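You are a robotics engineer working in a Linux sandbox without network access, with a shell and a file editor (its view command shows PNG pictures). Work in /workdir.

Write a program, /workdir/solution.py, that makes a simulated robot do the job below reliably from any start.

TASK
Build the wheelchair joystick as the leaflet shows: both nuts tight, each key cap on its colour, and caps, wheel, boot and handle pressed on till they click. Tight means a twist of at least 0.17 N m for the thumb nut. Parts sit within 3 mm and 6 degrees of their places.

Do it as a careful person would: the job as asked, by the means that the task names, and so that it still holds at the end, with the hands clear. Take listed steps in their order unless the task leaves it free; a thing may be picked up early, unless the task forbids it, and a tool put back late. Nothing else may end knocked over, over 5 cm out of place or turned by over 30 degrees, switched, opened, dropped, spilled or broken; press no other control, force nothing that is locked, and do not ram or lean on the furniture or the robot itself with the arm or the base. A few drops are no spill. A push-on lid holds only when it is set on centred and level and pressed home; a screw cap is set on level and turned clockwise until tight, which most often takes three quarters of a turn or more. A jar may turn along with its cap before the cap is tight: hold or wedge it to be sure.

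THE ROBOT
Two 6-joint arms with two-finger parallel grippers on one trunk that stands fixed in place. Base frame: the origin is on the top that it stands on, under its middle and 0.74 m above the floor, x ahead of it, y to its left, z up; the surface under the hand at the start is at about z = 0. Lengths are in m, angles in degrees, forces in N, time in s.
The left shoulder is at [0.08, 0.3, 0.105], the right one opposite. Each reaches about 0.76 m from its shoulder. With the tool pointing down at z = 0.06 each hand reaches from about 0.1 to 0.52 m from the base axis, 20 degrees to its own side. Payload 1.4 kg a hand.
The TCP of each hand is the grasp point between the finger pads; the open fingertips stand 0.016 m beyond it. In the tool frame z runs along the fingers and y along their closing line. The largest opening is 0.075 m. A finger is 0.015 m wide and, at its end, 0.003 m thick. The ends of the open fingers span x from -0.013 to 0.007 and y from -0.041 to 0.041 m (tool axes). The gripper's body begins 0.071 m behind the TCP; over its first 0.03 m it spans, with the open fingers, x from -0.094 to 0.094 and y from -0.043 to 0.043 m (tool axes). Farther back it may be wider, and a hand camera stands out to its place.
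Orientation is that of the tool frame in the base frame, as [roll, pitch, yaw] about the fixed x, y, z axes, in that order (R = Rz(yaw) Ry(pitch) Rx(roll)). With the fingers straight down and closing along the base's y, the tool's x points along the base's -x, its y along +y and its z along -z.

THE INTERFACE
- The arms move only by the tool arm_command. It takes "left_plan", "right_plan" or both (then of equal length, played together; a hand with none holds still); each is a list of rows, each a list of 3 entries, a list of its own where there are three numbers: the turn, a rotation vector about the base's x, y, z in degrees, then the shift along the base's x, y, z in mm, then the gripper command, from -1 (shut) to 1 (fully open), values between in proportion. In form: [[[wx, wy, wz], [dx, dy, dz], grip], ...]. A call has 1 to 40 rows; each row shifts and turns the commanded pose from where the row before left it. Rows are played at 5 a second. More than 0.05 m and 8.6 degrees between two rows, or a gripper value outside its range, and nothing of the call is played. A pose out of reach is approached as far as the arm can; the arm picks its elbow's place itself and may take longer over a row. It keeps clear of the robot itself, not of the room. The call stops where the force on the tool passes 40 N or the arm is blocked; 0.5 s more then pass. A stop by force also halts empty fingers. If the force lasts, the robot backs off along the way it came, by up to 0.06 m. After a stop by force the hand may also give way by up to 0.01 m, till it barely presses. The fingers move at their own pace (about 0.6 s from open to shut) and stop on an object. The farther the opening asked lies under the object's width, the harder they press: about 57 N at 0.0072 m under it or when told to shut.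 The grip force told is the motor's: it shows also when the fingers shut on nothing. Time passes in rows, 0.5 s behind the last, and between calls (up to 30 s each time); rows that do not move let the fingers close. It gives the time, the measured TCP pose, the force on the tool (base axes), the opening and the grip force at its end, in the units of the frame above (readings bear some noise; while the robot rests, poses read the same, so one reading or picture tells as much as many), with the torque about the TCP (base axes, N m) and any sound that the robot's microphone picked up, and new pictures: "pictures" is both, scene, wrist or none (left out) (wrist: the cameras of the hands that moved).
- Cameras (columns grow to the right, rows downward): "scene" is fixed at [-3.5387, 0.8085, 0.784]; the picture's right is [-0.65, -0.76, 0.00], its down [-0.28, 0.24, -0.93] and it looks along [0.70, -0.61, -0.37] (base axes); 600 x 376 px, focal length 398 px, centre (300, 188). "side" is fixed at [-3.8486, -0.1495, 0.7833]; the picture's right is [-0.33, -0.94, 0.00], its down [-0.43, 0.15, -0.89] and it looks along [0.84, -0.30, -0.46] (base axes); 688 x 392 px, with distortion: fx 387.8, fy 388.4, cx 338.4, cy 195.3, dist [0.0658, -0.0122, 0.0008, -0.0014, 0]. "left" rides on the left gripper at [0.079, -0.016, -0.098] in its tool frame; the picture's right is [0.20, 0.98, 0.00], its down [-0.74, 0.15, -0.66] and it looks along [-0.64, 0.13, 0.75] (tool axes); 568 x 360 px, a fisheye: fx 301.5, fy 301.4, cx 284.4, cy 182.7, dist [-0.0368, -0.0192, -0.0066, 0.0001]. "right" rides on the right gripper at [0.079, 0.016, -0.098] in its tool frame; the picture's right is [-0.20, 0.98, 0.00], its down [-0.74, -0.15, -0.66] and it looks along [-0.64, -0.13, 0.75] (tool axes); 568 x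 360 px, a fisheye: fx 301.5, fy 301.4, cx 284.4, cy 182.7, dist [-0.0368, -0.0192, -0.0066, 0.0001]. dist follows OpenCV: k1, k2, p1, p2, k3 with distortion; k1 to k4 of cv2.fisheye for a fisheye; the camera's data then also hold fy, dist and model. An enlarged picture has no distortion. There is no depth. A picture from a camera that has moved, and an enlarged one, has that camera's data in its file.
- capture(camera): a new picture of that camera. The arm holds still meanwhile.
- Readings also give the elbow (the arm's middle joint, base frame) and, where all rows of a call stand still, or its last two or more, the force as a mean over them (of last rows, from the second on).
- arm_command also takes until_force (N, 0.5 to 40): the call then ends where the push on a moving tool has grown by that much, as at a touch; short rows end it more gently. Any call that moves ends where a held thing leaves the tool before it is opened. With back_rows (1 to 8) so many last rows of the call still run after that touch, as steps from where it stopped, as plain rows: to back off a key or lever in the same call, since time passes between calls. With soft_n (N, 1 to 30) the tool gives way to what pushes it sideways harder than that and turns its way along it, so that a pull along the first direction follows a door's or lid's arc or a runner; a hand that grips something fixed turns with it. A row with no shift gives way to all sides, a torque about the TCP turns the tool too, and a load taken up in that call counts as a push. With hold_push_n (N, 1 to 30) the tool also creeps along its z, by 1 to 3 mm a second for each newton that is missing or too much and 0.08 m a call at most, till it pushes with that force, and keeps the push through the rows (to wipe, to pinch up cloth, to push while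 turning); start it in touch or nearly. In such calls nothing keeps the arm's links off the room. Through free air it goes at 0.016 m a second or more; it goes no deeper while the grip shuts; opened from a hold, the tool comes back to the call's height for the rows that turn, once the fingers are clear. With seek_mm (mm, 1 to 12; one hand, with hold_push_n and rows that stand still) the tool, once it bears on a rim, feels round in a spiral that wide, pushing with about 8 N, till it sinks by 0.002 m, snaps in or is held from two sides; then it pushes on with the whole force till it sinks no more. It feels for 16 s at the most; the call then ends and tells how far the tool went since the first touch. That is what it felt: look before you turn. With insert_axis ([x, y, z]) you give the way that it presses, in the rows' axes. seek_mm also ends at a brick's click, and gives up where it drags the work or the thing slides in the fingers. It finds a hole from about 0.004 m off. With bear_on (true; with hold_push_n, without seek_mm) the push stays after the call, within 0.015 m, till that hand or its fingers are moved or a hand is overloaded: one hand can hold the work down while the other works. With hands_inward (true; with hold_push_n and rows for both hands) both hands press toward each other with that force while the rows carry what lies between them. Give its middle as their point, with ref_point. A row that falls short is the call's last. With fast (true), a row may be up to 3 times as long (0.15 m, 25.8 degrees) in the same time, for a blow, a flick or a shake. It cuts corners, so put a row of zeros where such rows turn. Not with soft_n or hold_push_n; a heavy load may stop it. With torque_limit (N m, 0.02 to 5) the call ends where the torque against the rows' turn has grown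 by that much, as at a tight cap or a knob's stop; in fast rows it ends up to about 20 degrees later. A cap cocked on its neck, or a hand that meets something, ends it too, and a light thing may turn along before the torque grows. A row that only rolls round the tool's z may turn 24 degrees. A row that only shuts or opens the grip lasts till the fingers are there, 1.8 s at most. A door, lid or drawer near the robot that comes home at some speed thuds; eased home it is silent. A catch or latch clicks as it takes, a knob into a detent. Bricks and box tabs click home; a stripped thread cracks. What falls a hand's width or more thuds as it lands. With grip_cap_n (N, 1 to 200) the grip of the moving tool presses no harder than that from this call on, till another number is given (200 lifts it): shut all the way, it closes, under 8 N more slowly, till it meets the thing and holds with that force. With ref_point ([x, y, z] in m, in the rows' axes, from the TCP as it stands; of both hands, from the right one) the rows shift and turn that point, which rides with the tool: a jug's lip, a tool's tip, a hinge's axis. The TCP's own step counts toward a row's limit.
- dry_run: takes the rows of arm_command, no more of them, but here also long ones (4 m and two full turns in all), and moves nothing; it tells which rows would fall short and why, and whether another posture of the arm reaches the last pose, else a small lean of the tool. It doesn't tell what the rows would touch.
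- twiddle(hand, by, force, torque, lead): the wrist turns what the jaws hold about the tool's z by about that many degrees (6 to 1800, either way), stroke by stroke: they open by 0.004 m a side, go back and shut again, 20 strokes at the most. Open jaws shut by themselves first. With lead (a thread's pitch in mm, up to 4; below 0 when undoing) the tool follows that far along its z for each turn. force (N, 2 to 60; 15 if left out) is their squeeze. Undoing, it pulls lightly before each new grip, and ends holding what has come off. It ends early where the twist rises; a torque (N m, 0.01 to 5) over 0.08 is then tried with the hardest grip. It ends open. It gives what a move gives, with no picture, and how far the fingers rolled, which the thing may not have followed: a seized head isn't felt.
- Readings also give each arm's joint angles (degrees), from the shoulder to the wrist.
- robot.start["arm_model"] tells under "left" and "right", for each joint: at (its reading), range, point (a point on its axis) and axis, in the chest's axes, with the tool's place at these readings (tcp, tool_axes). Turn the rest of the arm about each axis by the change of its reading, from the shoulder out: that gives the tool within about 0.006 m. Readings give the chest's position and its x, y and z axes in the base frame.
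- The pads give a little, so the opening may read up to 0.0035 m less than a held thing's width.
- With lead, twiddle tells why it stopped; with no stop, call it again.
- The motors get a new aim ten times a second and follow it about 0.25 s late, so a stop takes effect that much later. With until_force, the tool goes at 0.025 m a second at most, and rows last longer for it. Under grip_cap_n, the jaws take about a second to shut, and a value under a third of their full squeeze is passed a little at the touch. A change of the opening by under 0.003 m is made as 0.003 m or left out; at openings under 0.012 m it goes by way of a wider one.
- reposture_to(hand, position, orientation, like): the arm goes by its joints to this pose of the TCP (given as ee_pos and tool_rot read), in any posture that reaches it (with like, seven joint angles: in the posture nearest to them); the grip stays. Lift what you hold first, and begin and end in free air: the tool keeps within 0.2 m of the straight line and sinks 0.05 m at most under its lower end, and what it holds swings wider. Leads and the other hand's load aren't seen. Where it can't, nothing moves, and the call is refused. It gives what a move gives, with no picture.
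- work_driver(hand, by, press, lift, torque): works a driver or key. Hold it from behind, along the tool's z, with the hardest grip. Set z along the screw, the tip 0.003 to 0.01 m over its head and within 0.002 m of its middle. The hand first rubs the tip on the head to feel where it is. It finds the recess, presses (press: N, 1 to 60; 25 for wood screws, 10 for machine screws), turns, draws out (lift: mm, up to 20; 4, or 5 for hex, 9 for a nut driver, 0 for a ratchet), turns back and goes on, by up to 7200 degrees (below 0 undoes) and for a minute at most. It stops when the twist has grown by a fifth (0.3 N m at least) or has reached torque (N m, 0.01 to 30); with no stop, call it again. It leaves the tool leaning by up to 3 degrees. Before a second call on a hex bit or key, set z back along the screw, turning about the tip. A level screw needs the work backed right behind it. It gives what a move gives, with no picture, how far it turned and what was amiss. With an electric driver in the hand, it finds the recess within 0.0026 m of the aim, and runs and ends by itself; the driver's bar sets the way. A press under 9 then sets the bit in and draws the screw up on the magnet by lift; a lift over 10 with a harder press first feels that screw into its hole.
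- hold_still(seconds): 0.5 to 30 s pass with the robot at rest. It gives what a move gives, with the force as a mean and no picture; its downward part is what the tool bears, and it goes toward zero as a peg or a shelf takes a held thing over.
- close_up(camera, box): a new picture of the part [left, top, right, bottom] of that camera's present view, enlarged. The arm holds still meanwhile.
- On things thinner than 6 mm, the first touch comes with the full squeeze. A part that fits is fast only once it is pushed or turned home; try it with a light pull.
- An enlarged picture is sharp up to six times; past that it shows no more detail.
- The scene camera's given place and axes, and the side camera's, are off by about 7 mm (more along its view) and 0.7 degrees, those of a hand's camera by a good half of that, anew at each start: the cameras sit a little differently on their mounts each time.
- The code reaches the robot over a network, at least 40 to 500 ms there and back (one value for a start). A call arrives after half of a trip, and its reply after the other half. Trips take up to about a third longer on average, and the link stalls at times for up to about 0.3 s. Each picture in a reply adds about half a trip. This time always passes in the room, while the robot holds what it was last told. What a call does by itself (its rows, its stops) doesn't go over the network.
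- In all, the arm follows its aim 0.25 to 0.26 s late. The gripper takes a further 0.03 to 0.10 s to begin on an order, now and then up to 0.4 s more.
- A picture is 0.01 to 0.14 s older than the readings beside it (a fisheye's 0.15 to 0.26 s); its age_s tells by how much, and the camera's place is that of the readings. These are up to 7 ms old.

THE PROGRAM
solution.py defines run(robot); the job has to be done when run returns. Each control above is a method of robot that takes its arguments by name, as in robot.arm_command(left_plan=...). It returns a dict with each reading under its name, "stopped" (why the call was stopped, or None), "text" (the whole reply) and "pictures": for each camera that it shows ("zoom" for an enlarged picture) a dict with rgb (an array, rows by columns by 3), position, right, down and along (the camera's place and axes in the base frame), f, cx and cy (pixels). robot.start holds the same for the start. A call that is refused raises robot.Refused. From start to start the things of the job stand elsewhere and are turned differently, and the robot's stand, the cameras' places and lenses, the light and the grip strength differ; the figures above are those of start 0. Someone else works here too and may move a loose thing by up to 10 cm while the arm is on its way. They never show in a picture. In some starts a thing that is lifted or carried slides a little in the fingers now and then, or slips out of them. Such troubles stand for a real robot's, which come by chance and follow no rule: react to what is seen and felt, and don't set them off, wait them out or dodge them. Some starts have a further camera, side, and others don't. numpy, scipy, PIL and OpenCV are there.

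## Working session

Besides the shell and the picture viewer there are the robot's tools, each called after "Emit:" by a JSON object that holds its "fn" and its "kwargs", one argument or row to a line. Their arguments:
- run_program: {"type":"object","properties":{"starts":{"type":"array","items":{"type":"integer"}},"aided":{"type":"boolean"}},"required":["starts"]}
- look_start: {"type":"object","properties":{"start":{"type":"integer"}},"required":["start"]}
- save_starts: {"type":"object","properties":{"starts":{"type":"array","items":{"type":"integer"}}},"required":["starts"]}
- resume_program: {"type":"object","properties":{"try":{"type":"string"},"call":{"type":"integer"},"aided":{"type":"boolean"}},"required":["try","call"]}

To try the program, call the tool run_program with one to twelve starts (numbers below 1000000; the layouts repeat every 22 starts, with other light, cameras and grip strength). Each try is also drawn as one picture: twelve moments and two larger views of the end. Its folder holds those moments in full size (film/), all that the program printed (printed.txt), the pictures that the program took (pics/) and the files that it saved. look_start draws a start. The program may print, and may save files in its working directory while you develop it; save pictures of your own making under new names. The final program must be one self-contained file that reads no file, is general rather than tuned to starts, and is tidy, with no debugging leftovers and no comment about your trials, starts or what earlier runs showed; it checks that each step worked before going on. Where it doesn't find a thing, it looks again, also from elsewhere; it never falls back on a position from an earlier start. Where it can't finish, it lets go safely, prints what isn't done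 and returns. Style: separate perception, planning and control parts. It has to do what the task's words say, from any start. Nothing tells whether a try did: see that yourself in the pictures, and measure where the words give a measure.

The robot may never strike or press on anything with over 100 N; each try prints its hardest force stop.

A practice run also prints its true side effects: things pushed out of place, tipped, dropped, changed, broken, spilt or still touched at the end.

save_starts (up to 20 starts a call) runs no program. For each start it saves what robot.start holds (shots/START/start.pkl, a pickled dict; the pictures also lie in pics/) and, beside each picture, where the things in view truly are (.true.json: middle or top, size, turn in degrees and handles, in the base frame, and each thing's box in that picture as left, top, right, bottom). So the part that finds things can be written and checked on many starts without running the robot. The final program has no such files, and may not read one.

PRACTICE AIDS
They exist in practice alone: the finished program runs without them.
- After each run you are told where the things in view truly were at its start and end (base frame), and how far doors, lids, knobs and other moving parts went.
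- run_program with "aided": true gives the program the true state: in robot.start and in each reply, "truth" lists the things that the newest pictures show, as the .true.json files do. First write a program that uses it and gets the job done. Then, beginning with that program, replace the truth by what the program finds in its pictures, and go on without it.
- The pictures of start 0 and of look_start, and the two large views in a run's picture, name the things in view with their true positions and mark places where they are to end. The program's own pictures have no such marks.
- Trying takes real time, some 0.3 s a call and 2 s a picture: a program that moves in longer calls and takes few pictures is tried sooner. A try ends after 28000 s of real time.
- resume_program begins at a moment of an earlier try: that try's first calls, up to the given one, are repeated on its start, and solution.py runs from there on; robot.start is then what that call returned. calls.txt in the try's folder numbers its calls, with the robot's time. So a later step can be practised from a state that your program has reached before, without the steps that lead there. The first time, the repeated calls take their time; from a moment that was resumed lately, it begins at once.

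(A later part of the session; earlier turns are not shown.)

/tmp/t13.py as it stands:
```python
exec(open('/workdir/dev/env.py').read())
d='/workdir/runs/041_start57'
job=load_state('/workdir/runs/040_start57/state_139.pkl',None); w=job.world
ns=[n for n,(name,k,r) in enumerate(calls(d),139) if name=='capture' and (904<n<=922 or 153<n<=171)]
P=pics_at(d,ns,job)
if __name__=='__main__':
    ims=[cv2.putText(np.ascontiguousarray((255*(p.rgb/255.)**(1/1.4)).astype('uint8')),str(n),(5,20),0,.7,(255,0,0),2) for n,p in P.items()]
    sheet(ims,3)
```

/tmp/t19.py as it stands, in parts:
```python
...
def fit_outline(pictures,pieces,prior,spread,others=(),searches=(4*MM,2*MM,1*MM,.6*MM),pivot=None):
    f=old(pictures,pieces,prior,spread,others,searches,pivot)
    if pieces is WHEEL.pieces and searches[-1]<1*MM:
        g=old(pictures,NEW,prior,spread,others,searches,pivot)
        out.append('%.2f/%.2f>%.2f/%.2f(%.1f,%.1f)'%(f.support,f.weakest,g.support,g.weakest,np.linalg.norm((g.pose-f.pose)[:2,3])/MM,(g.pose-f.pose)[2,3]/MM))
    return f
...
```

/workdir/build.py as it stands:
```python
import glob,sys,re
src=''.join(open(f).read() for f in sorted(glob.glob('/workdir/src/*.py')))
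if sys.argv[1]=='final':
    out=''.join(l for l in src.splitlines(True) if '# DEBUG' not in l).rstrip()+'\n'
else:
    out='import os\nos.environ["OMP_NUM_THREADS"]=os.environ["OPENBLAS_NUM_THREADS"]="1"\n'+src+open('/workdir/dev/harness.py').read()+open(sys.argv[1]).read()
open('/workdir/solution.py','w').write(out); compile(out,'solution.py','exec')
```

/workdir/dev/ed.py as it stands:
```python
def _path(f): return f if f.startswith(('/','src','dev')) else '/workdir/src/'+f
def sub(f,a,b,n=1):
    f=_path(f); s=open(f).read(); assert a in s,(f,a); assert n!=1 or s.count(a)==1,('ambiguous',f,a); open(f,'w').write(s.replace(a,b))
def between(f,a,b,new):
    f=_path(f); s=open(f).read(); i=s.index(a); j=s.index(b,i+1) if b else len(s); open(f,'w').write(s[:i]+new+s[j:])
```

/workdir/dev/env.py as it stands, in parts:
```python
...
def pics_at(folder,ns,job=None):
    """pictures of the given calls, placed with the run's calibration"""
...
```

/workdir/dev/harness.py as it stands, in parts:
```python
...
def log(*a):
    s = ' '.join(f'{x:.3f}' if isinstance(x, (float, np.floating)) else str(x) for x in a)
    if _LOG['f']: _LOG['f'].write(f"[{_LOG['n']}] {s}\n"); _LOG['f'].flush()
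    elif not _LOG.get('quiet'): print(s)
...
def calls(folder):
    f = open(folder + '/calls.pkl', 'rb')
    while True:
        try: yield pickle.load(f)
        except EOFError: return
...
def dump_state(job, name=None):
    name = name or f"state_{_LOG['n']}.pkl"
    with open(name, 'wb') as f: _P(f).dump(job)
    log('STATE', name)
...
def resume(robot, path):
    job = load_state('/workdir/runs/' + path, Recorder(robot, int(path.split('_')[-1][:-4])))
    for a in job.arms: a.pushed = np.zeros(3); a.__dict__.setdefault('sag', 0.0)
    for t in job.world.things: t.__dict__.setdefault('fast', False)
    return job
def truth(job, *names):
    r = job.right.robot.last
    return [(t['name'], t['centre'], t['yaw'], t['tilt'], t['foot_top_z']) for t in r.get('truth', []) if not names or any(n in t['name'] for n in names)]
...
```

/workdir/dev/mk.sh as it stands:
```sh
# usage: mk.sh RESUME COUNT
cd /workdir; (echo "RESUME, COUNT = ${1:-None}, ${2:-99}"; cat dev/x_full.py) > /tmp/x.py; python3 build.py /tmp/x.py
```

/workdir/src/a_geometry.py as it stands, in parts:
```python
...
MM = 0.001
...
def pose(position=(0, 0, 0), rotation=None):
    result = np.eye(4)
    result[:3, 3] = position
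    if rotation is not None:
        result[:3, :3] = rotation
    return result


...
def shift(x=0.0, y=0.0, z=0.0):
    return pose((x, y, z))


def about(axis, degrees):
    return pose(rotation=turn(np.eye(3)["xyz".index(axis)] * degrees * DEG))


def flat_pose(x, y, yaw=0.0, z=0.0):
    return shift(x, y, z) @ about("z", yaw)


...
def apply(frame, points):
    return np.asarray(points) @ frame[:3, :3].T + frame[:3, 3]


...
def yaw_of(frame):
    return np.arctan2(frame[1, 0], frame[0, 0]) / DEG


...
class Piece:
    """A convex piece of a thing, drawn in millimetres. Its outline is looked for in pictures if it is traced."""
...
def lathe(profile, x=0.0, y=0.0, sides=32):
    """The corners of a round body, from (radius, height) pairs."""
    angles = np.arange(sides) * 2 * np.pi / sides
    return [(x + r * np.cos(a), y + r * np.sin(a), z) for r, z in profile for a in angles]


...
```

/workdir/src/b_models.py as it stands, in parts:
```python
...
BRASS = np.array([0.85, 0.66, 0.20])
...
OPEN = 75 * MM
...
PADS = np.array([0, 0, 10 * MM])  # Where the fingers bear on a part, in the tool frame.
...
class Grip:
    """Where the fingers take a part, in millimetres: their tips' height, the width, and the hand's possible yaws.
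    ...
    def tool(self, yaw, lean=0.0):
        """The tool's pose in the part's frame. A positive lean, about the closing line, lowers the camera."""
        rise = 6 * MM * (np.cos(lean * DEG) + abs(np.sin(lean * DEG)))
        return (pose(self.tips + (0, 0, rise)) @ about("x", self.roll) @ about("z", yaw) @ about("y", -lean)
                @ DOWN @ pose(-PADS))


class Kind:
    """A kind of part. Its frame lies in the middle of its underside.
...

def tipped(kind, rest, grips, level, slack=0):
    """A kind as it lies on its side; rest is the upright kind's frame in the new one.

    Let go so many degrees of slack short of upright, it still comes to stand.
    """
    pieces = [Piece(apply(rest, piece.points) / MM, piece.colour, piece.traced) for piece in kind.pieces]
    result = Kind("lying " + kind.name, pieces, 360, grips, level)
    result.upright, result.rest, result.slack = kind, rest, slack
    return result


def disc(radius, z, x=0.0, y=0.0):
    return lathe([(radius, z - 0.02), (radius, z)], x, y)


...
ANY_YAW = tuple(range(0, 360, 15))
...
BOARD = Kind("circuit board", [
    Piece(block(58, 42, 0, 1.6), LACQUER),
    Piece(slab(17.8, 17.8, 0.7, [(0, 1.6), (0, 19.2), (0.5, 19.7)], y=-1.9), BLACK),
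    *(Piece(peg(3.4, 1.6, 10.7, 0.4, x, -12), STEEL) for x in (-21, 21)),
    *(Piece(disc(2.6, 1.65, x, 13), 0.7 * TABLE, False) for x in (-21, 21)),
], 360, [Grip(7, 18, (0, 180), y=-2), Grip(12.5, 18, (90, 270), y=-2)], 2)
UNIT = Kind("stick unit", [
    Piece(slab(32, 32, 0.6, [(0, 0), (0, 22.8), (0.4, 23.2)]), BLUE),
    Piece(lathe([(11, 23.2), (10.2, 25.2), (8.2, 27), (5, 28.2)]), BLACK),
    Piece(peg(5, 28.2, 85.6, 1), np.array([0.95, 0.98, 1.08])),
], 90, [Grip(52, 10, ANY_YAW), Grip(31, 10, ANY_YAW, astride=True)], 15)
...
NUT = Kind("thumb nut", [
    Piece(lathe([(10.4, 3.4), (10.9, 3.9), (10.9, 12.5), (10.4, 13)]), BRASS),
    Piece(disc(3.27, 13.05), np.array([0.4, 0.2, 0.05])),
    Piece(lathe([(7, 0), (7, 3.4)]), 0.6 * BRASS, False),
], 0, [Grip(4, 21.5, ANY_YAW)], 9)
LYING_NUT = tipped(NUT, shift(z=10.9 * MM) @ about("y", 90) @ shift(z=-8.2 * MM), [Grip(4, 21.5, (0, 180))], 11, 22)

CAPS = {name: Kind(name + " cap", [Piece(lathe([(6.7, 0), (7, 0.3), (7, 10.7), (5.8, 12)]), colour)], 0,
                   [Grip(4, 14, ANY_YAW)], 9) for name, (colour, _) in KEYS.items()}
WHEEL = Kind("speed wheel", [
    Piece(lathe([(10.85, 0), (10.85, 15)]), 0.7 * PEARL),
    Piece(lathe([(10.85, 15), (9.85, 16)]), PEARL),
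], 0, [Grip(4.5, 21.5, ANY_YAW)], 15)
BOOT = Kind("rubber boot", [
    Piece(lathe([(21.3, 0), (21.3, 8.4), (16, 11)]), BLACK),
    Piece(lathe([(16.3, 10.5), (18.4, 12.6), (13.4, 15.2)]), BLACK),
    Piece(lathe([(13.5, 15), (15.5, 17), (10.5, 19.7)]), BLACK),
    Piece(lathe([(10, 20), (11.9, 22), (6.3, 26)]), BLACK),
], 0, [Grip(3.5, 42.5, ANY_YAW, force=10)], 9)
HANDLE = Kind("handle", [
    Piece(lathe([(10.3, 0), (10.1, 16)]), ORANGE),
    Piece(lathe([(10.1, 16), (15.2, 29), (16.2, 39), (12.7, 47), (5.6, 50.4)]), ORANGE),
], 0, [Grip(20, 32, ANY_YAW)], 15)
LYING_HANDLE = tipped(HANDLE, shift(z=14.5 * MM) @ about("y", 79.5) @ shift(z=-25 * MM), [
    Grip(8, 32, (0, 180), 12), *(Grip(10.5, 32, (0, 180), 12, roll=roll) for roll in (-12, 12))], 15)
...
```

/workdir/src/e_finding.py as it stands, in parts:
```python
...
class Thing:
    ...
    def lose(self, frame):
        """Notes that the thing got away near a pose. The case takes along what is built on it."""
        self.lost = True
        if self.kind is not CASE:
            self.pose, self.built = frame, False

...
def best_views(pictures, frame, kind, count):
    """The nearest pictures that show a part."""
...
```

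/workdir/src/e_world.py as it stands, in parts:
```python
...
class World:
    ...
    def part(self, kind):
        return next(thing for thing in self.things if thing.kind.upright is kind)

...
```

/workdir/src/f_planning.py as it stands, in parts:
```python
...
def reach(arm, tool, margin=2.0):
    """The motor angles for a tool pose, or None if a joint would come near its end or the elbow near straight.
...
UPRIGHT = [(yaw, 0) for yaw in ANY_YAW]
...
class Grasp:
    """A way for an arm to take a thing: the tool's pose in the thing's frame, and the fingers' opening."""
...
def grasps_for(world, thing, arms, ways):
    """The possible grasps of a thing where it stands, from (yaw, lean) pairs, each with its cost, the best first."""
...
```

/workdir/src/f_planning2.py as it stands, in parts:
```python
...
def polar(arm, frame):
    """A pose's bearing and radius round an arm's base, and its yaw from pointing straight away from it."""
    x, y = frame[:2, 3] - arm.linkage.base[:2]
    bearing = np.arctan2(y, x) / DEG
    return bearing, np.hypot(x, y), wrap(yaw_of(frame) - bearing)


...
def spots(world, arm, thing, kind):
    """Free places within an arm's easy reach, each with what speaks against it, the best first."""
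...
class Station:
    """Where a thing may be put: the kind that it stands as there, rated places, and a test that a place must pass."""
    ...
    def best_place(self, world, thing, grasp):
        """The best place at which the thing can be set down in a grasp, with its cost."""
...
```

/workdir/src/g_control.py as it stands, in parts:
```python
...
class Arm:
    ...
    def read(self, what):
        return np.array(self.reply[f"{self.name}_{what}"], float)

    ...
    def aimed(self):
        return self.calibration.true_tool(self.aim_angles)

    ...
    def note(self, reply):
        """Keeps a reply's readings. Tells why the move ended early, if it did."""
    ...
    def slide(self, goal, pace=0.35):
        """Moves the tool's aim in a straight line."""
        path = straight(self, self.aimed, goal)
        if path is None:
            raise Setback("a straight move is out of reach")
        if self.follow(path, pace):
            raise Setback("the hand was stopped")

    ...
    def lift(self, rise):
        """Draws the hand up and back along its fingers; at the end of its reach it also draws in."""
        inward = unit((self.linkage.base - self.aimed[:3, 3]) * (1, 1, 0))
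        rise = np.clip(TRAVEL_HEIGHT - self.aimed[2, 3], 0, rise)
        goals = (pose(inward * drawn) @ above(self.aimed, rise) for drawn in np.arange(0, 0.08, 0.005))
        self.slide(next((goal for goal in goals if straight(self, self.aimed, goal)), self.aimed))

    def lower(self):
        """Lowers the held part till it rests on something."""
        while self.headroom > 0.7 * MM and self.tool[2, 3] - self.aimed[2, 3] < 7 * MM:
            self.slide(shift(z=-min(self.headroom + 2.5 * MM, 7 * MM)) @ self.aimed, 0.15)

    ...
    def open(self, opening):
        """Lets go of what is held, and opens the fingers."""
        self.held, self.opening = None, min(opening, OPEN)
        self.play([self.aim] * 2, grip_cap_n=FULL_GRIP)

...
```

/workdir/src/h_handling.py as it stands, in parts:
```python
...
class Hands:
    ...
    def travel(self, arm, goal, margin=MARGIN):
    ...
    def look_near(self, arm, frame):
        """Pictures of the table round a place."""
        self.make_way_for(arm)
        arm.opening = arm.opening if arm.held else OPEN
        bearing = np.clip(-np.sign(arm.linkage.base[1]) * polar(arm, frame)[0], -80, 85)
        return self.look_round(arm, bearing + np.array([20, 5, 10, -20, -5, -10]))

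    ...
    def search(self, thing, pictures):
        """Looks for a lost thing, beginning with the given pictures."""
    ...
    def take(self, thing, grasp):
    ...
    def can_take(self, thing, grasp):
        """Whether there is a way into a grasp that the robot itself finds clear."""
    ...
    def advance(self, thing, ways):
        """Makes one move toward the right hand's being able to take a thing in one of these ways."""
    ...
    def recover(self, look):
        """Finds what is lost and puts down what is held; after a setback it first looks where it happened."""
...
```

```bash
cd /workdir; grep -E "TRUTH thumb|FOUND|SETBACK|TAKE|candidate" runs/042_start57/log.txt | cut -c1-130 | head -50
```

```text
[140] TAKE thumb nut [ 316.23 -233.52   -0.03] right 30 0 43.500
[147]       TRUTH thumb nut [ 321. -236.    7.] yaw -4.000 tilt 0 moved [-1.  1.  0.]
[149]       TRUTH thumb nut [ 321. -236.   32.] yaw -4.000 tilt 1 moved [ 0.  0. 25.]
[151]       TRUTH thumb nut [ 411. -258.   33.] yaw -4.000 tilt 0 moved [ 90. -22.   1.]
[152]       TRUTH thumb nut [ 395. -260.    7.] yaw -4.000 tilt 0 moved [-16.  -2. -26.]
[172]    candidate circuit board [370.  -0.   0.] 0.428 0.835 535.997 -3.636
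[172] FOUND circuit board [367.69  -2.51  -0.15] 18.678
[172]    candidate thumb nut [ 392.5 -255.     0. ] 0.922 0.991 422.179 -1.332
[172] FOUND thumb nut [ 391.1 -255.7   -0.5] 16.300
[173] TAKE thumb nut [ 391.1 -255.7   -0.5] right 0 35 43.500
[180]       TRUTH thumb nut [ 396. -261.    7.] yaw -4.000 tilt 0 moved [ 1. -1.  0.]
[182]       TRUTH thumb nut [ 385. -263.   29.] yaw -4.000 tilt 1 moved [-11.  -2.  22.]
[184]       TRUTH thumb nut [ 350. -381.   34.] yaw -129.000 tilt 69 moved [ -35. -118.    5.]
[185]       TRUTH thumb nut [ 350. -382.   27.] yaw -129.000 tilt 69 moved [ 0. -1. -7.]
[186]       TRUTH thumb nut [ 350. -381.   21.] yaw -128.000 tilt 69 moved [ 0.  1. -6.]
[187]       TRUTH thumb nut [ 351. -382.   14.] yaw -129.000 tilt 69 moved [ 1. -1. -7.]
[188]       TRUTH thumb nut [ 350. -381.   11.] yaw -129.000 tilt 69 moved [-1.  1. -3.]
[189]       TRUTH thumb nut [ 348. -367.    7.] yaw -112.000 tilt 0 moved [-2. 14. -4.]
[209]    candidate thumb nut [ 345. -365.    0.] 0.914 0.953 406.174 -1.084
[209] FOUND thumb nut [ 345.21 -363.72   -0.27] 6.256
[210] TAKE thumb nut [ 345.21 -363.72   -0.27] right 345 0 43.500
[219]       TRUTH thumb nut [ 346. -366.   30.] yaw -112.000 tilt 1 moved [-2.  1. 23.]
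[221]       TRUTH thumb nut [ 378. -408.   31.] yaw -100.000 tilt 0 moved [ 32. -42.   1.]
[222]       TRUTH thumb nut [ 371. -399.    7.] yaw -100.000 tilt 0 moved [ -7.   9. -24.]
[242]    candidate thumb nut [ 370. -395.    0.] 0.931 1.000 431.920 -1.023
[242] FOUND thumb nut [ 368.63 -395.48   -0.48] 17.044
[243] TAKE thumb nut [ 368.63 -395.48   -0.48] right 330 35 43.500
[252]       TRUTH thumb nut [ 371. -398.    7.] yaw -101.000 tilt 1 moved [0. 1. 0.]
[254]       TRUTH thumb nut [ 361. -396.   30.] yaw -101.000 tilt 1 moved [-10.   2.  23.]
[256]       TRUTH thumb nut [ 303. -478.   34.] yaw -66.000 tilt 68 moved [-58. -82.   4.]
[257]       TRUTH thumb nut [ 303. -478.   27.] yaw -66.000 tilt 68 moved [ 0.  0. -7.]
[258]       TRUTH thumb nut [ 303. -478.   20.] yaw -66.000 tilt 68 moved [ 0.  0. -7.]
[259]       TRUTH thumb nut [ 302. -478.   13.] yaw -66.000 tilt 68 moved [-1.  0. -7.]
[260]       TRUTH thumb nut [ 293. -484.    7.] yaw -34.000 tilt 0 moved [-9. -6. -6.]
[280]    candidate thumb nut [ 292.5 -482.5    0. ] 0.909 1.000 437.157 -0.567
[280] FOUND thumb nut [ 292.05 -481.84   -0.24] -8.776
[281] TAKE thumb nut [ 292.05 -481.84   -0.24] right 330 35 43.500
[290]       TRUTH thumb nut [ 284. -478.   32.] yaw -34.000 tilt 1 moved [-9.  6. 25.]
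[292]       TRUTH thumb nut [ 344. -402.   32.] yaw -62.000 tilt 68 moved [60. 76.  0.]
[293]       TRUTH thumb nut [ 344. -402.   26.] yaw -63.000 tilt 68 moved [ 0.  0. -6.]
[294]       TRUTH thumb nut [ 344. -402.   19.] yaw -63.000 tilt 68 moved [ 0.  0. -7.]
[295]       TRUTH thumb nut [ 344. -402.   14.] yaw -62.000 tilt 68 moved [ 0.  0. -5.]
[296]       TRUTH thumb nut [ 344. -402.   11.] yaw -63.000 tilt 68 moved [ 0.  0. -3.]
[297]       TRUTH thumb nut [ 344. -390.    7.] yaw -77.000 tilt 0 moved [ 0. 12. -4.]
[317]    candidate thumb nut [ 342.5 -387.5    0. ] 0.931 0.906 387.722 -1.127
[317] FOUND thumb nut [ 342.05 -386.42   -0.5 ] 1.253
[318] TAKE thumb nut [ 342.05 -386.42   -0.5 ] right 345 0 43.500
[327]       TRUTH thumb nut [ 344. -389.   30.] yaw -76.000 tilt 0 moved [ 0.  1. 23.]
[329]       TRUTH thumb nut [ 320. -348.   30.] yaw -65.000 tilt 0 moved [-24.  41.   0.]
[330]       TRUTH thumb nut [ 328. -355.    7.] yaw -64.000 tilt 0 moved [  8.  -7. -23.]
```

```bash
cd /workdir; cat > /tmp/x_lie.py <<'E'
def run(robot):
    job = resume(robot, '040_start57/state_139.pkl'); w=job.world; arm=job.right; rng=np.random.default_rng(1)
    arm.reply=robot.start; arm.aim=shift(z=3*MM)@arm.told; arm.parked=False; arm.opening=OPEN
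    t=min([t for t in w.things if t.kind is NUT],key=lambda t:polar(arm,t.pose)[1]); res=[]
    def truth_at(p): return min(arm.robot.truth['thumb nut'],key=lambda e:np.linalg.norm(e[0][:2]-p[:2,3]/MM))
    t.lose(flat_pose(.4,-.26))
    for k in range(5):
        try:
            if k:
                g=next(g for _,g in grasps_for(w,t,[arm],[(y,46) for y in ANY_YAW]+[(y,42) for y in ANY_YAW]) if job.can_take(t,g))
                job.take(t,g)
                g2=Grasp(arm,NUT,Grip(9,21.5,ANY_YAW),g.yaw,g.lean-84)
                sp=spots(w,arm,t,NUT); sp=[(c+rng.uniform(0,3),f) for c,f in sp]; sp.sort(key=lambda e:e[0])
                place=Station(NUT,sp).best_place(w,t,g2)[1]
                job.travel(arm,shift(z=26*MM)@place@g2.tool); arm.lower(); arm.open(g.opening); arm.lift(0.05)
                t.lose(place)
            job.recover(look=True)
            res.append([k,truth_at(t.pose)[2],t.kind.name])
            for _ in range(6):
                if t.kind is NUT: break
                try: job.advance(t,UPRIGHT)
                except Setback as s: res[-1].append(str(s)); log('SETBACK',s); job.recover(look=True)
                res[-1]+=[truth_at(t.pose)[2],t.kind.name]
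        except Setback as s: res.append(str(s)); log('SETBACK',s); job.recover(look=True)
        except Exception: traceback.print_exc(); break
        print(res[-1])
    dump_state(job)
E
python3 build.py /tmp/x_lie.py
```

```text
(no output)
```

Emit:
{"fn": "resume_program", "kwargs": {
  "try": "041_start57",
  "call": 171,
  "aided": true
}}

```text
start 57: the program ran to its end; ended at 796 s after 210 calls; force stops 0; side effects: none; picture: runs/043_start57/film.png
truly, at the start (base frame, m): joystick case middle [0.184, 0.01, 0.028], turned 1.0 degrees; stick unit middle [0.281, -0.1, 0.043], turned -95.0 degrees; circuit board middle [0.377, -0.008, 0.01], turned 17.0 degrees; joystick cover middle [0.262, 0.163, 0.01], turned 49.0 degrees; thumb nut middle [0.322, -0.237, 0.007], turned -3.0 degrees; thumb nut middle [0.436, -0.314, 0.007], turned -4.0 degrees; key cap middle [0.225, -0.148, 0.006], turned 70.0 degrees; key cap middle [0.239, -0.285, 0.006], turned 163.0 degrees; speed wheel middle [0.389, -0.099, 0.008], turned 124.0 degrees; rubber boot middle [0.363, -0.163, 0.013], turned 15.0 degrees; stick handle middle [0.256, -0.198, 0.014], turned 80.0 degrees; calculator middle [0.64, 0.4, 0.01], turned -98.0 degrees; joystick leaflet middle [0.589, -0.028, 0.133], turned -84.0 degrees; ruler middle [0.66, -0.47, 0.002], turned -82.0 degrees
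truly, at the end (base frame, m): joystick case middle [0.184, 0.01, 0.028], turned 1.0 degrees; stick unit middle [0.281, -0.1, 0.043], turned -95.0 degrees; circuit board middle [0.377, -0.008, 0.01], turned 17.0 degrees; joystick cover middle [0.262, 0.163, 0.01], turned 49.0 degrees; thumb nut middle [0.367, -0.26, 0.007], turned 17.0 degrees; thumb nut middle [0.436, -0.314, 0.007], turned -4.0 degrees; key cap middle [0.136, -0.078, 0.006], turned 158.0 degrees; key cap middle [0.225, -0.148, 0.006], turned 70.0 degrees; key cap middle [0.239, -0.285, 0.006], turned 163.0 degrees; speed wheel middle [0.389, -0.099, 0.008], turned 124.0 degrees; rubber boot middle [0.363, -0.163, 0.013], turned 15.0 degrees; stick handle middle [0.256, -0.198, 0.014], turned 80.0 degrees; target ball middle [0.233, 0.792, 0.035], turned -90.0 degrees
[0, 90, 'lying thumb nut', 90, 'lying thumb nut', 'the thumb nut is not where it was', 180, 'thumb nut']
the thumb nut is not where it was
the fingers did not close on the thumb nut
the thumb nut is not where it was
the thumb nut is not where it was
```

```bash
cd /workdir; grep -E "TRUTH thumb|FOUND|SETBACK|TAKE|PUT|candidate|look |in hand|down" runs/043_start57/log.txt | cut -c1-170 | head -56; ls runs/043_start57 | head -30
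```

```text
[158]    candidate thumb nut [ 405.  -257.5    0. ] 0.911 0.646 282.372 0.017
[158]    candidate lying thumb nut [ 405. -255.    0.] 0.873 0.809 339.539 -2.040
[158] FOUND lying thumb nut [ 402.82 -256.17   -0.31] 174.461
[159] TAKE lying thumb nut [ 402.82 -256.17   -0.31] right 180 0 43.500
[162]    look lying thumb nut [ 0.   -0.05  3.73  0.3  -0.24  0.21] 0.606 0.483 51.836 z -0.108
[167]       TRUTH thumb nut [ 406. -261.   10.] yaw 0.000 tilt 90 moved [0. 0. 0.]
[168]       TRUTH thumb nut [ 406. -261.   10.] yaw -2.000 tilt 90 moved [0. 0. 0.]
[168]    in hand lying thumb nut firm [ 0.01 -0.02  0.02 -0.17  0.46  0.01] 0.507 slid [ 0.01 -0.02  0.02 -0.17  0.46  0.01] 0.507
[169]       TRUTH thumb nut [ 405. -261.   33.] yaw -175.000 tilt 90 moved [-1.  0. 23.]
[169] PUT lying thumb nut [ 356.98 -258.05    0.  ] -112.000
[171]       TRUTH thumb nut [ 360. -266.   31.] yaw 106.000 tilt 90 moved [-45.  -5.  -2.]
[172]    in hand lying thumb nut firm [ 0.   -0.02  0.03 -0.01  0.08  0.08] 0.492 slid [ 0.   -0.02  0.03 -0.01  0.08  0.08] 0.492
[173]       TRUTH thumb nut [ 361. -263.   16.] yaw 60.000 tilt 90 moved [  1.   3. -15.]
[174]       TRUTH thumb nut [ 361. -262.   10.] yaw -131.000 tilt 90 moved [ 0.  1. -6.]
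[174]    down -0.283
[175]       TRUTH thumb nut [ 361. -262.   10.] yaw 67.000 tilt 90 moved [0. 0. 0.]
[177]    look lying thumb nut [ 0.01  0.   -0.38 -0.23  0.12 -0.09] 0.600 0.533 51.244 z -0.095
[178] TAKE lying thumb nut [ 357.46 -255.8    -0.09] right 0 -33 43.500
[181]    look lying thumb nut [-0.01  0.    0.03  1.24 -1.9  -0.  ] 0.711 0.596 43.078 z -0.099
[185]       TRUTH thumb nut [ 361. -262.   11.] yaw 154.000 tilt 90 moved [0. 0. 1.]
[186]    in hand lying thumb nut firm [ 0.   -0.02 -0.01  1.5   0.02  0.98] 0.482 slid [ 0.   -0.02 -0.01  1.5   0.02  0.98] 0.482
[187]       TRUTH thumb nut [ 357. -267.   36.] yaw 156.000 tilt 90 moved [-4. -5. 25.]
[187] PUT thumb nut [ 356.98 -258.05    0.  ] 38.000
[189]       TRUTH thumb nut [ 354. -265.   66.] yaw 33.000 tilt 157 moved [-3.  2. 30.]
[190]       TRUTH thumb nut [ 358. -264.   31.] yaw 35.000 tilt 158 moved [  4.   1. -35.]
[191]    in hand thumb nut firm [ 0.    0.01  0.   -0.94 -0.   -1.35] 0.553 slid [-0.   -0.01 -0.01  1.05  0.    1.51] 0.785
[192]       TRUTH thumb nut [ 358. -264.   25.] yaw 35.000 tilt 158 moved [ 0.  0. -6.]
[193]       TRUTH thumb nut [ 357. -264.   17.] yaw 35.000 tilt 158 moved [-1.  0. -8.]
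[194]       TRUTH thumb nut [ 358. -264.   10.] yaw 35.000 tilt 158 moved [ 1.  0. -7.]
[194]    down -0.529
[195]       TRUTH thumb nut [ 359. -264.    7.] yaw 35.000 tilt 180 moved [ 1.  0. -3.]
[197]    look thumb nut [-0.    0.   11.5  -1.95 -0.81 -0.04] 0.329 0.168 28.139 z -0.044
[197] SETBACK the thumb nut is not where it was
[216]    candidate thumb nut [ 352.5 -260.     0. ] 0.901 0.825 350.441 -4.466
[216] FOUND thumb nut [ 352.   -259.53   -0.13] -5.051
[217] TAKE thumb nut [ 352.   -259.53   -0.13] right 45 42 43.500
[220]    look thumb nut [ 0.08 -0.03 -3.31 -4.32 -3.88  0.19] 0.480 0.383 36.530 z 0.056
[220] SETBACK the thumb nut is not where it was
[239]    candidate thumb nut [ 352.5 -260.     0. ] 0.907 0.853 364.609 -3.996
[239] FOUND thumb nut [ 352.08 -258.85   -0.13] 10.399
[240] TAKE thumb nut [ 352.08 -258.85   -0.13] right 30 42 43.500
[243]    look thumb nut [  0.1   -0.02 -15.4   -4.66  -4.79   0.18] 0.516 0.393 39.488 z 0.050
[247]       TRUTH thumb nut [ 367. -260.    7.] yaw 17.000 tilt 180 moved [8. 4. 0.]
[248] SETBACK the fingers did not close on the thumb nut
[267]    candidate circuit board [370.  -5.   0.] 0.420 0.824 344.878 -2.952
[285]    candidate circuit board [370.  -5.   0.] 0.584 0.811 958.115 -0.600
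[285] FOUND circuit board [368.32  -3.4   -0.16] 18.140
[285]    candidate thumb nut [ 360.  -257.5    0. ] 0.897 0.836 356.649 -4.055
[285] FOUND thumb nut [ 359.72 -256.15   -0.22] 6.666
[286] TAKE thumb nut [ 359.72 -256.15   -0.22] right 30 42 43.500
[289]    look thumb nut [ 0.08 -0.06 12.99 -5.06 -4.21  0.29] 0.492 0.352 37.144 z 0.070
[289] SETBACK the thumb nut is not where it was
[308]    candidate circuit board [370.  -5.   0.] 0.430 0.704 438.858 -3.127
[326]    candidate circuit board [370.  -0.   0.] 0.576 0.862 998.427 -1.283
[326] FOUND circuit board [368.61  -2.93  -0.43] 17.808
[326]    candidate thumb nut [ 360.  -257.5    0. ] 0.894 0.813 352.816 -4.061
calls.pkl
calls.txt
film
film.png
log.txt
ov_162_1.jpg
ov_168_2.jpg
ov_172_3.jpg
ov_177_4.jpg
ov_181_5.jpg
ov_186_6.jpg
ov_191_7.jpg
ov_197_8.jpg
ov_220_9.jpg
ov_243_10.jpg
ov_289_11.jpg
ov_330_12.jpg
pics
printed.txt
solution.py
state_349.pkl
```

```bash
cd /workdir; python3 - <<'E'
import cv2,numpy as np,glob
fs=['runs/043_start57/ov_%s.jpg'%s for s in ('162_1','168_2','177_4','181_5','197_8','220_9')]
ims=[cv2.resize(cv2.imread(f),(480,480)) for f in fs]
cv2.imwrite('/tmp/a.png',np.vstack([np.hstack(ims[:3]),np.hstack(ims[3:])]))
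E
```

```text
(no output)
```

View /tmp/a.png

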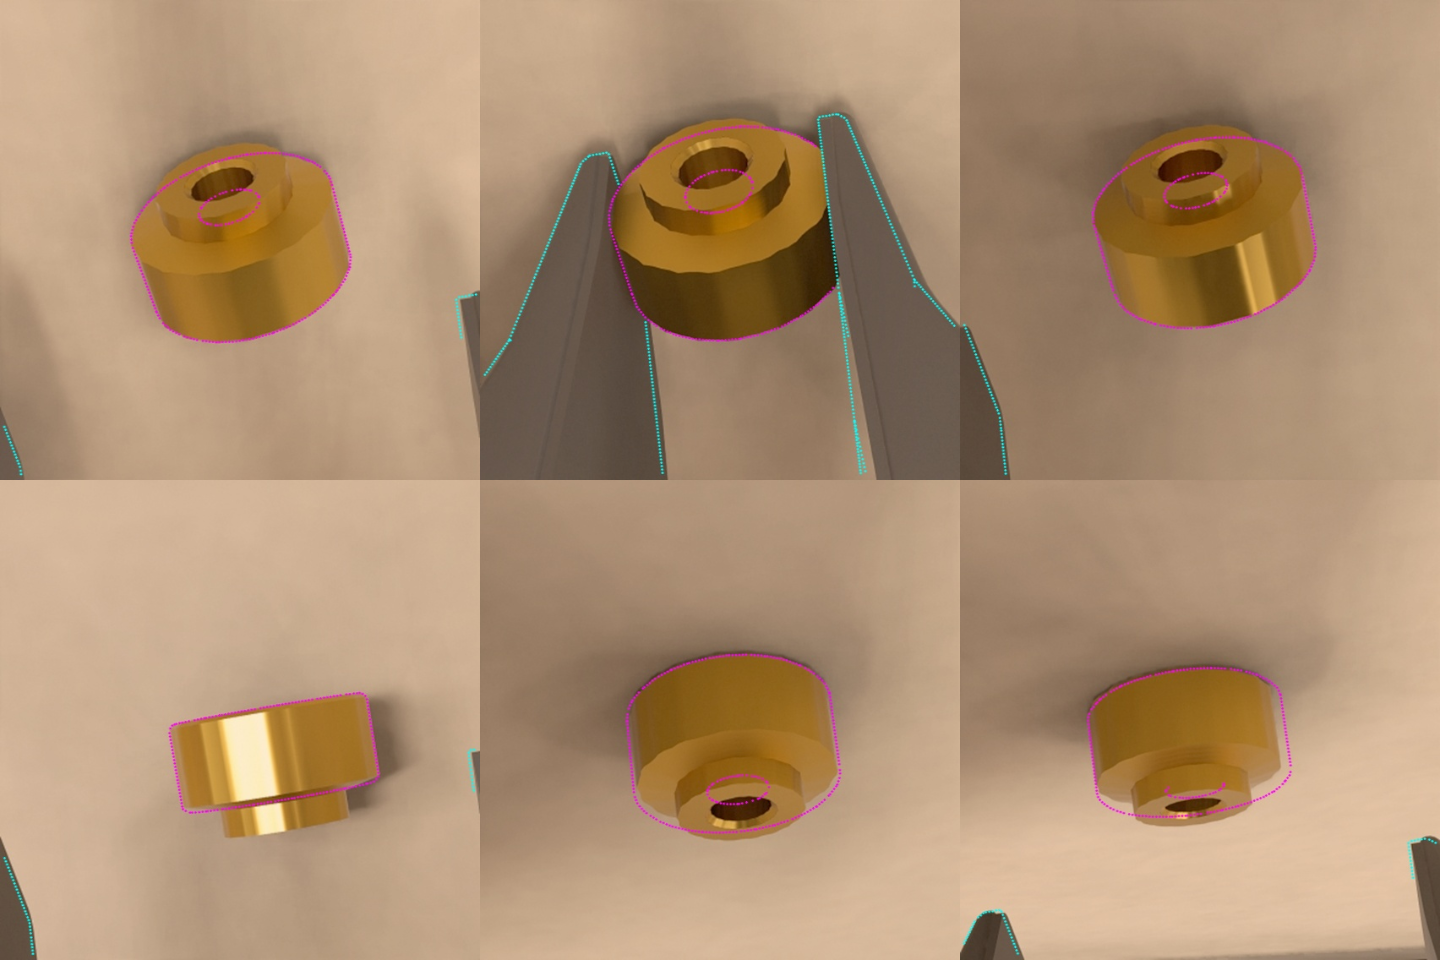

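```bash
cd /workdir; cat > /tmp/t21.py <<'E'
__name__='x'
exec(open('/tmp/t13.py').read())
d2='/workdir/runs/043_start57'
ns=[n for n,(name,k,r) in enumerate(calls(d2),139) if name=='capture' and n<=158]
first=int(open(d2+'/log.txt').readline().split(']')[0][1:]); print(first,ns)
P2=pics_at(d2,ns,job)
def ln(col,hole=True):
    ps=[NUT.pieces[0],Piece(lathe([(7,0),(7,3.4)]),col*BRASS)]+[NUT.pieces[1],Piece(disc(3.5,-0.03),NUT.pieces[1].colour)]*hole
    return tipped(Kind('n',ps,0,[],9),LYING_NUT.rest,[],11)
known=[t for t in w.things if t.kind not in (WHEEL,NUT,CAPS['green'],CAPS['red'])]
for pics in ([p for n,p in P.items() if n<900],[p for n,p in P.items() if n>900],list(P2.values())):
    for name,k in (('old',LYING_NUT),('.6',ln(.6)),('1',ln(1)),('1 nohole',ln(1,False))):
        row=[]
        for pl in ((.405,-.256),(.4335,-.3095)):
          for yaw in (0,180):
            f=fit_outline(best_views(pics,flat_pose(*pl),k,5),k.pieces,flat_pose(*pl,yaw),(0.5,.5,8,8,8,3),[],np.array([6,4,3,2,1.5])*MM)
            row.append('%4.0f s%.2f l%.0f'%(yaw_of(f.pose),f.support,f.length/MM))
        print(name.ljust(9),' | '.join(row))
E
python3 /tmp/t21.py
```

```text
140 [143, 146, 149, 152, 155, 158]
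old         -2 s1.00 l253 | -178 s0.83 l338 |   -8 s0.76 l183 | -173 s0.54 l227
.6          -1 s0.74 l378 | -178 s0.83 l338 |    9 s0.49 l251 | -171 s0.54 l232
1           -1 s0.93 l419 | -178 s0.81 l365 |   16 s0.69 l330 | -171 s0.58 l251
1 nohole    -3 s0.99 l369 | -179 s0.86 l303 |   13 s0.71 l282 |  169 s0.56 l203
old         -4 s0.94 l239 | -180 s0.83 l352 |   12 s0.75 l174 | -178 s0.53 l227
.6          -4 s0.77 l411 | -180 s0.83 l352 |    2 s0.45 l240 | -178 s0.53 l227
1           -4 s0.93 l440 |  180 s0.79 l342 |    4 s0.50 l231 | -177 s0.57 l260
1 nohole    -5 s0.96 l377 |  179 s0.83 l306 |    8 s0.64 l247 | -178 s0.70 l263
old          1 s0.93 l205 | -180 s0.81 l340 |   -8 s0.80 l205 |  180 s0.52 l221
.6           0 s0.69 l350 | -180 s0.78 l334 |   -4 s0.48 l261 |  180 s0.52 l221
1           -0 s0.90 l403 |  179 s0.78 l349 |    4 s0.64 l305 |  179 s0.52 l235
1 nohole     0 s0.94 l344 |  180 s0.86 l318 |   -7 s0.78 l285 |  173 s0.62 l211
```

```bash
cd /workdir; python3 - <<'E'
exec(open('/workdir/dev/ed.py').read())
sub('b_models.py','def tipped(kind, rest, grips, level, slack=0):','def tipped(kind, pieces, rest, grips, level, slack=0):')
sub('b_models.py','''    pieces = [Piece(apply(rest, piece.points) / MM, piece.colour, piece.traced) for piece in kind.pieces]
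    result = Kind("lying " + kind.name, pieces, 360, grips, level)''','''    pieces = [Piece(apply(rest, piece.points) / MM, piece.colour) for piece in pieces]
    result = Kind("lying " + kind.name, pieces, 360, grips, level)''')
sub('b_models.py','''LYING_NUT = tipped(NUT, shift(z=10.9 * MM) @ about("y", 90) @ shift(z=-8.2 * MM), [Grip(4, 21.5, (0, 180))], 11, 22)
''','''LYING_NUT = tipped(NUT, [NUT.pieces[0], Piece(NUT.pieces[2].points / MM, BRASS)],
                   shift(z=10.9 * MM) @ about("y", 90) @ shift(z=-8.2 * MM), [Grip(4, 21.5, (0, 180))], 11, 22)
''')
sub('b_models.py','LYING_HANDLE = tipped(HANDLE, shift','LYING_HANDLE = tipped(HANDLE, HANDLE.pieces, shift')
E
python3 build.py /tmp/x_lie.py
```

```text
(no output)
```

Emit:
{"fn": "resume_program", "kwargs": {
  "try": "041_start57",
  "call": 171,
  "aided": true
}}

```text
start 57: the program ran to its end; ended at 502 s after 69 calls; force stops 0; side effects: jp nut0 is still touched; picture: runs/044_start57/film.png
truly, at the start (base frame, m): joystick case middle [0.184, 0.01, 0.028], turned 1.0 degrees; stick unit middle [0.281, -0.1, 0.043], turned -95.0 degrees; circuit board middle [0.377, -0.008, 0.01], turned 17.0 degrees; joystick cover middle [0.262, 0.163, 0.01], turned 49.0 degrees; thumb nut middle [0.322, -0.237, 0.007], turned -3.0 degrees; thumb nut middle [0.436, -0.314, 0.007], turned -4.0 degrees; key cap middle [0.225, -0.148, 0.006], turned 70.0 degrees; key cap middle [0.239, -0.285, 0.006], turned 163.0 degrees; speed wheel middle [0.389, -0.099, 0.008], turned 124.0 degrees; rubber boot middle [0.363, -0.163, 0.013], turned 15.0 degrees; stick handle middle [0.256, -0.198, 0.014], turned 80.0 degrees; calculator middle [0.64, 0.4, 0.01], turned -98.0 degrees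; joystick leaflet middle [0.589, -0.028, 0.133], turned -84.0 degrees; ruler middle [0.66, -0.47, 0.002], turned -82.0 degrees
truly, at the end (base frame, m): joystick case middle [0.184, 0.01, 0.028], turned 1.0 degrees; stick unit middle [0.281, -0.1, 0.043], turned -95.0 degrees; circuit board middle [0.377, -0.008, 0.01], turned 17.0 degrees; joystick cover middle [0.262, 0.163, 0.01], turned 49.0 degrees; thumb nut middle [0.348, -0.274, 0.032], turned 36.0 degrees; thumb nut middle [0.436, -0.314, 0.007], turned -4.0 degrees; key cap middle [0.225, -0.148, 0.006], turned 70.0 degrees; key cap middle [0.239, -0.285, 0.006], turned 163.0 degrees; speed wheel middle [0.389, -0.099, 0.008], turned 124.0 degrees; rubber boot middle [0.363, -0.163, 0.013], turned 15.0 degrees; stick handle middle [0.256, -0.198, 0.014], turned 80.0 degrees; joystick leaflet middle [0.589, -0.028, 0.133], turned -84.0 degrees; ruler middle [0.66, -0.47, 0.002], turned -82.0 degrees; target ball middle [0.233, 0.792, 0.035], turned -90.0 degrees
[0, 90, 'lying thumb nut', 90, 'lying thumb nut', 0, 'thumb nut']
Traceback (most recent call last):
  File "solution.py", line 2565, in run
    job.travel(arm,shift(z=26*MM)@place@g2.tool); arm.lower(); arm.open(g.opening); arm.lift(0.05)
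                   ~~~~~~~~~~~~~~^~~~~~
ValueError: matmul: Input operand 1 does not have enough dimensions (has 0, gufunc core with signature (n?,k),(k,m?)->(n?,m?) requires 1)
```

```bash
cd /workdir; grep -E "TRUTH thumb|FOUND|SETBACK|TAKE|PUT|candidate|look |in hand|down" runs/044_start57/log.txt | cut -c1-170 | sed -n '1,5p;17,34p'; python3 - <<'E'
s=open('/tmp/x_lie.py').read()
s=s.replace("""                g2=Grasp(arm,NUT,Grip(9,21.5,ANY_YAW),g.yaw,g.lean-84)
""","""                g2=Grasp(arm,NUT,Grip(9,21.5,ANY_YAW),g.yaw,-36)
""").replace("job.travel(arm,shift(z=26*MM)@place@g2.tool); arm.lower()","job.travel(arm,shift(z=26*MM)@place@g2.tool); arm.slide(arm.aimed@pose(PADS)@about('y',g.lean-46-4)@pose(-PADS)); arm.lower()")
open('/tmp/x_lie.py','w').write(s)
E
python3 build.py /tmp/x_lie.py
```

```text
[158]    candidate thumb nut [ 405. -255.    0.] 0.906 0.643 281.077 0.099
[158]    candidate lying thumb nut [ 405. -255.    0.] 0.881 0.945 365.696 -2.089
[158] FOUND lying thumb nut [ 402.99 -256.32   -0.3 ] -4.580
[159] TAKE lying thumb nut [ 402.99 -256.32   -0.3 ] right 0 0 43.500
[162]    look lying thumb nut [-0.   -0.1   2.59  0.04  0.3   0.11] 0.918 0.829 64.973 z -0.199
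[177] TAKE lying thumb nut [ 355.86 -258.5    -0.02] right 0 -33 43.500
[180]    look lying thumb nut [ 0.04  0.04  0.08 -0.83 -0.2   0.01] 0.908 0.870 61.746 z -0.011
[184]       TRUTH thumb nut [ 359. -261.   11.] yaw -142.000 tilt 90 moved [0. 0. 1.]
[185]    in hand lying thumb nut firm [-0.01 -0.02  0.02 -0.05  0.15 -0.03] 0.711 slid [-0.01 -0.02  0.02 -0.05  0.15 -0.03] 0.711
[186]       TRUTH thumb nut [ 363. -268.   34.] yaw -151.000 tilt 90 moved [ 4. -7. 23.]
[186] PUT thumb nut [ 356.98 -258.05    0.  ] 38.000
[188]       TRUTH thumb nut [ 359. -265.   30.] yaw 35.000 tilt 22 moved [-4.  3. -4.]
[189]    in hand thumb nut firm [-0.    0.   -0.   -0.   -0.01 -0.  ] 0.824 slid [-0.    0.   -0.   -0.   -0.01 -0.  ] 0.824
[190]       TRUTH thumb nut [ 358. -265.   24.] yaw 36.000 tilt 22 moved [-1.  0. -6.]
[191]       TRUTH thumb nut [ 358. -264.   16.] yaw 36.000 tilt 22 moved [ 0.  1. -8.]
[192]       TRUTH thumb nut [ 358. -264.   10.] yaw 36.000 tilt 22 moved [ 0.  0. -6.]
[193]       TRUTH thumb nut [ 361. -264.    8.] yaw 35.000 tilt 22 moved [ 3.  0. -2.]
[193]    down -0.263
[194]       TRUTH thumb nut [ 358. -267.    7.] yaw 36.000 tilt 0 moved [-3. -3. -1.]
[196]    look thumb nut [-0.01  0.04  0.57 -1.87 -2.68  0.04] 0.983 0.968 83.557 z 0.041
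[197] TAKE thumb nut [ 353.74 -263.66    0.04] right 0 42 43.500
[200]    look thumb nut [-0.13  0.2  -0.09 -0.12 -0.38 -0.22] 0.995 0.991 74.971 z -0.181
[206]       TRUTH thumb nut [ 357. -267.    7.] yaw 36.000 tilt 0 moved [-1.  0.  0.]
```

Emit:
{"fn": "resume_program", "kwargs": {
  "try": "041_start57",
  "call": 171,
  "aided": true
}}

```text
start 57: the program ran to its end; ended at 798 s after 209 calls; force stops 0; side effects: none; picture: runs/045_start57/film.png
truly, at the start (base frame, m): joystick case middle [0.184, 0.01, 0.028], turned 1.0 degrees; stick unit middle [0.281, -0.1, 0.043], turned -95.0 degrees; circuit board middle [0.377, -0.008, 0.01], turned 17.0 degrees; joystick cover middle [0.262, 0.163, 0.01], turned 49.0 degrees; thumb nut middle [0.322, -0.237, 0.007], turned -3.0 degrees; thumb nut middle [0.436, -0.314, 0.007], turned -4.0 degrees; key cap middle [0.225, -0.148, 0.006], turned 70.0 degrees; key cap middle [0.239, -0.285, 0.006], turned 163.0 degrees; speed wheel middle [0.389, -0.099, 0.008], turned 124.0 degrees; rubber boot middle [0.363, -0.163, 0.013], turned 15.0 degrees; stick handle middle [0.256, -0.198, 0.014], turned 80.0 degrees; calculator middle [0.64, 0.4, 0.01], turned -98.0 degrees; joystick leaflet middle [0.589, -0.028, 0.133], turned -84.0 degrees; ruler middle [0.66, -0.47, 0.002], turned -82.0 degrees
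truly, at the end (base frame, m): joystick case middle [0.184, 0.01, 0.028], turned 1.0 degrees; circuit board middle [0.377, -0.008, 0.01], turned 17.0 degrees; joystick cover middle [0.262, 0.163, 0.01], turned 49.0 degrees; thumb nut middle [0.091, -0.575, 0.007], turned 53.0 degrees; thumb nut middle [0.436, -0.314, 0.007], turned -4.0 degrees; key cap middle [0.239, -0.285, 0.006], turned 163.0 degrees; target ball middle [0.233, 0.792, 0.035], turned -90.0 degrees
[0, 90, 'lying thumb nut', 90, 'lying thumb nut', 0, 'thumb nut']
[1, 0, 'thumb nut']
[2, 0, 'thumb nut']
[3, 0, 'thumb nut']
[4, 0, 'thumb nut']
```

```bash
cd /workdir; cat > /tmp/x_drop.py <<'E'
def run(robot):
    job = resume(robot, '040_start57/state_139.pkl'); w=job.world; arm=job.right; rng=np.random.default_rng(2)
    for kind,name,n in ((BOOT,'rubber boot',4),(BOARD,'circuit board',4),(UNIT,'stick unit',8)):
        t=w.part(kind); res=[]
        for k in range(n):
            try:
                job.recover(look=False)
                g=next(g for _,g in grasps_for(w,t,[arm],UPRIGHT) if job.can_take(t,g))
                job.take(t,g)
                st=Station(kind,spots(w,arm,t,kind)); place=st.best_place(w,t,g)[1]
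                goal=shift(z=26*MM)@place@g.tool
                a=rng.uniform(0,6.28); d=np.array([np.cos(a),np.sin(a),0])
                job.travel(arm,pose(-d*0.05)@goal)
                path=[arm.linkage.tool(reach(arm,pose(d*s)@goal,0.0)) for s in np.arange(-0.032,0.06,0.018)]
                rows=arm.rows(path)
                for r in rows[1:]: r[2]=2*g.opening/OPEN-1
                arm.held=None; arm.opening=g.opening
                r=arm.robot.arm_command(right_plan=rows); arm.aim=path[-1]; arm.note(r); arm.lift(0.05)
                pics=job.look_near(arm,place)
                e=min(arm.robot.truth[name],key=lambda e:np.linalg.norm(e[0][:2]-place[:2,3]/MM))
                res.append((e[2],int(np.linalg.norm(e[0][:2]-place[:2,3]/MM))))
                t.pose=place
                if e[2]>8:
                    t.pose=flat_pose(*(e[0][:2]*MM)); log('TOPPLED',name,e); break
                t.lost=True; job.search(t,pics)
            except Setback as s: res.append(str(s)); job.recover(look=True)
            except Exception as s: res.append(repr(s)); break
        print(kind.name,res)
    dump_state(job)
E
python3 build.py /tmp/x_drop.py
```

```text
(no output)
```

Emit:
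{"fn": "resume_program", "kwargs": {
  "try": "040_start57",
  "call": 139,
  "aided": true
}}

```text
start 57: the program ran to its end; ended at 1226 s after 523 calls; force stops 0; side effects: none; picture: runs/046_start57/film.png
truly, at the start (base frame, m): joystick case middle [0.184, 0.01, 0.028], turned 1.0 degrees; stick unit middle [0.281, -0.1, 0.043], turned -95.0 degrees; circuit board middle [0.377, -0.008, 0.01], turned 17.0 degrees; joystick cover middle [0.262, 0.163, 0.01], turned 49.0 degrees; thumb nut middle [0.322, -0.237, 0.007], turned -3.0 degrees; thumb nut middle [0.436, -0.314, 0.007], turned -4.0 degrees; key cap middle [0.225, -0.148, 0.006], turned 70.0 degrees; key cap middle [0.239, -0.285, 0.006], turned 163.0 degrees; speed wheel middle [0.389, -0.099, 0.008], turned 124.0 degrees; rubber boot middle [0.363, -0.163, 0.013], turned 15.0 degrees; stick handle middle [0.256, -0.198, 0.014], turned 80.0 degrees; calculator middle [0.64, 0.4, 0.01], turned -98.0 degrees; joystick leaflet middle [0.589, -0.028, 0.133], turned -84.0 degrees; ruler middle [0.66, -0.47, 0.002], turned -82.0 degrees
truly, at the end (base frame, m): joystick case middle [0.184, 0.01, 0.028], turned 1.0 degrees; stick unit middle [0.306, -0.068, 0.043], turned -77.0 degrees; circuit board middle [0.308, -0.336, 0.01], turned -5.0 degrees; joystick cover middle [0.262, 0.163, 0.01], turned 49.0 degrees; thumb nut middle [0.322, -0.237, 0.007], turned -3.0 degrees; thumb nut middle [0.436, -0.314, 0.007], turned -4.0 degrees; key cap middle [0.136, -0.078, 0.006], turned 158.0 degrees; key cap middle [0.225, -0.148, 0.006], turned 70.0 degrees; key cap middle [0.239, -0.285, 0.006], turned 163.0 degrees; speed wheel middle [0.389, -0.099, 0.008],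 turned 124.0 degrees; rubber boot middle [0.315, -0.425, 0.013], turned 12.0 degrees; stick handle middle [0.256, -0.198, 0.014], turned 80.0 degrees; joystick leaflet middle [0.589, -0.028, 0.133], turned -84.0 degrees; target ball middle [0.233, 0.792, 0.035], turned -90.0 degrees
rubber boot [(0, 33), (0, 38), (0, 1), (0, 35)]
circuit board [(0, 36), (0, 38), (0, 38), (0, 35)]
stick unit [(0, 45), (0, 37), (0, 42), (0, 32), (0, 35), (0, 38), (0, 36), (0, 38)]
```

```bash
cd /workdir; cat dev/x_full.py; sh dev/mk.sh; grep -c truth solution.py
```

```text
def rel(job):
    """true poses of the parts in the true case frame"""
    T = job.right.robot.truth
    if not T.get('joystick case'): return
    c, yaw, tilt = T['joystick case'][0]
    log('   REL', [(n, apply(inverse(flat_pose(c[0], c[1], yaw)), e[0]).round(1).tolist(), round(wrap(e[1] - yaw), 1), e[2]) for n, l in T.items() for e in l if np.linalg.norm(e[0][:2] - c[:2]) < 95 and n != 'joystick case'])
def run(robot):
    if RESUME:
        job = resume(robot, RESUME)
    else:
        job = Job(Recorder(robot))
    left = STEPS[len(job.done):][:COUNT]
    try:
        if not RESUME:
            job.survey(); dump_state(job)
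        while left:
            job.persist(left[0]); job.done.append(left.pop(0).kind.name); rel(job)
            seated, job.seated = job.seated, {}
            job.seated_list = [seated.get(step) for step in STEPS]; dump_state(job); job.seated = seated
    except (Setback, robot.Refused) as trouble:
        print(f"Stopped: {trouble}. Not done: {', '.join(step.kind.name for step in left)}.")
        log(traceback.format_exc())
    except Exception:
        print(traceback.format_exc()[-600:]); log(traceback.format_exc()); return
    job.leave()
    print('calls', _LOG['n'], 'clock', job.right.reply['clock'], 'cpu', round(time.process_time()))
8
```

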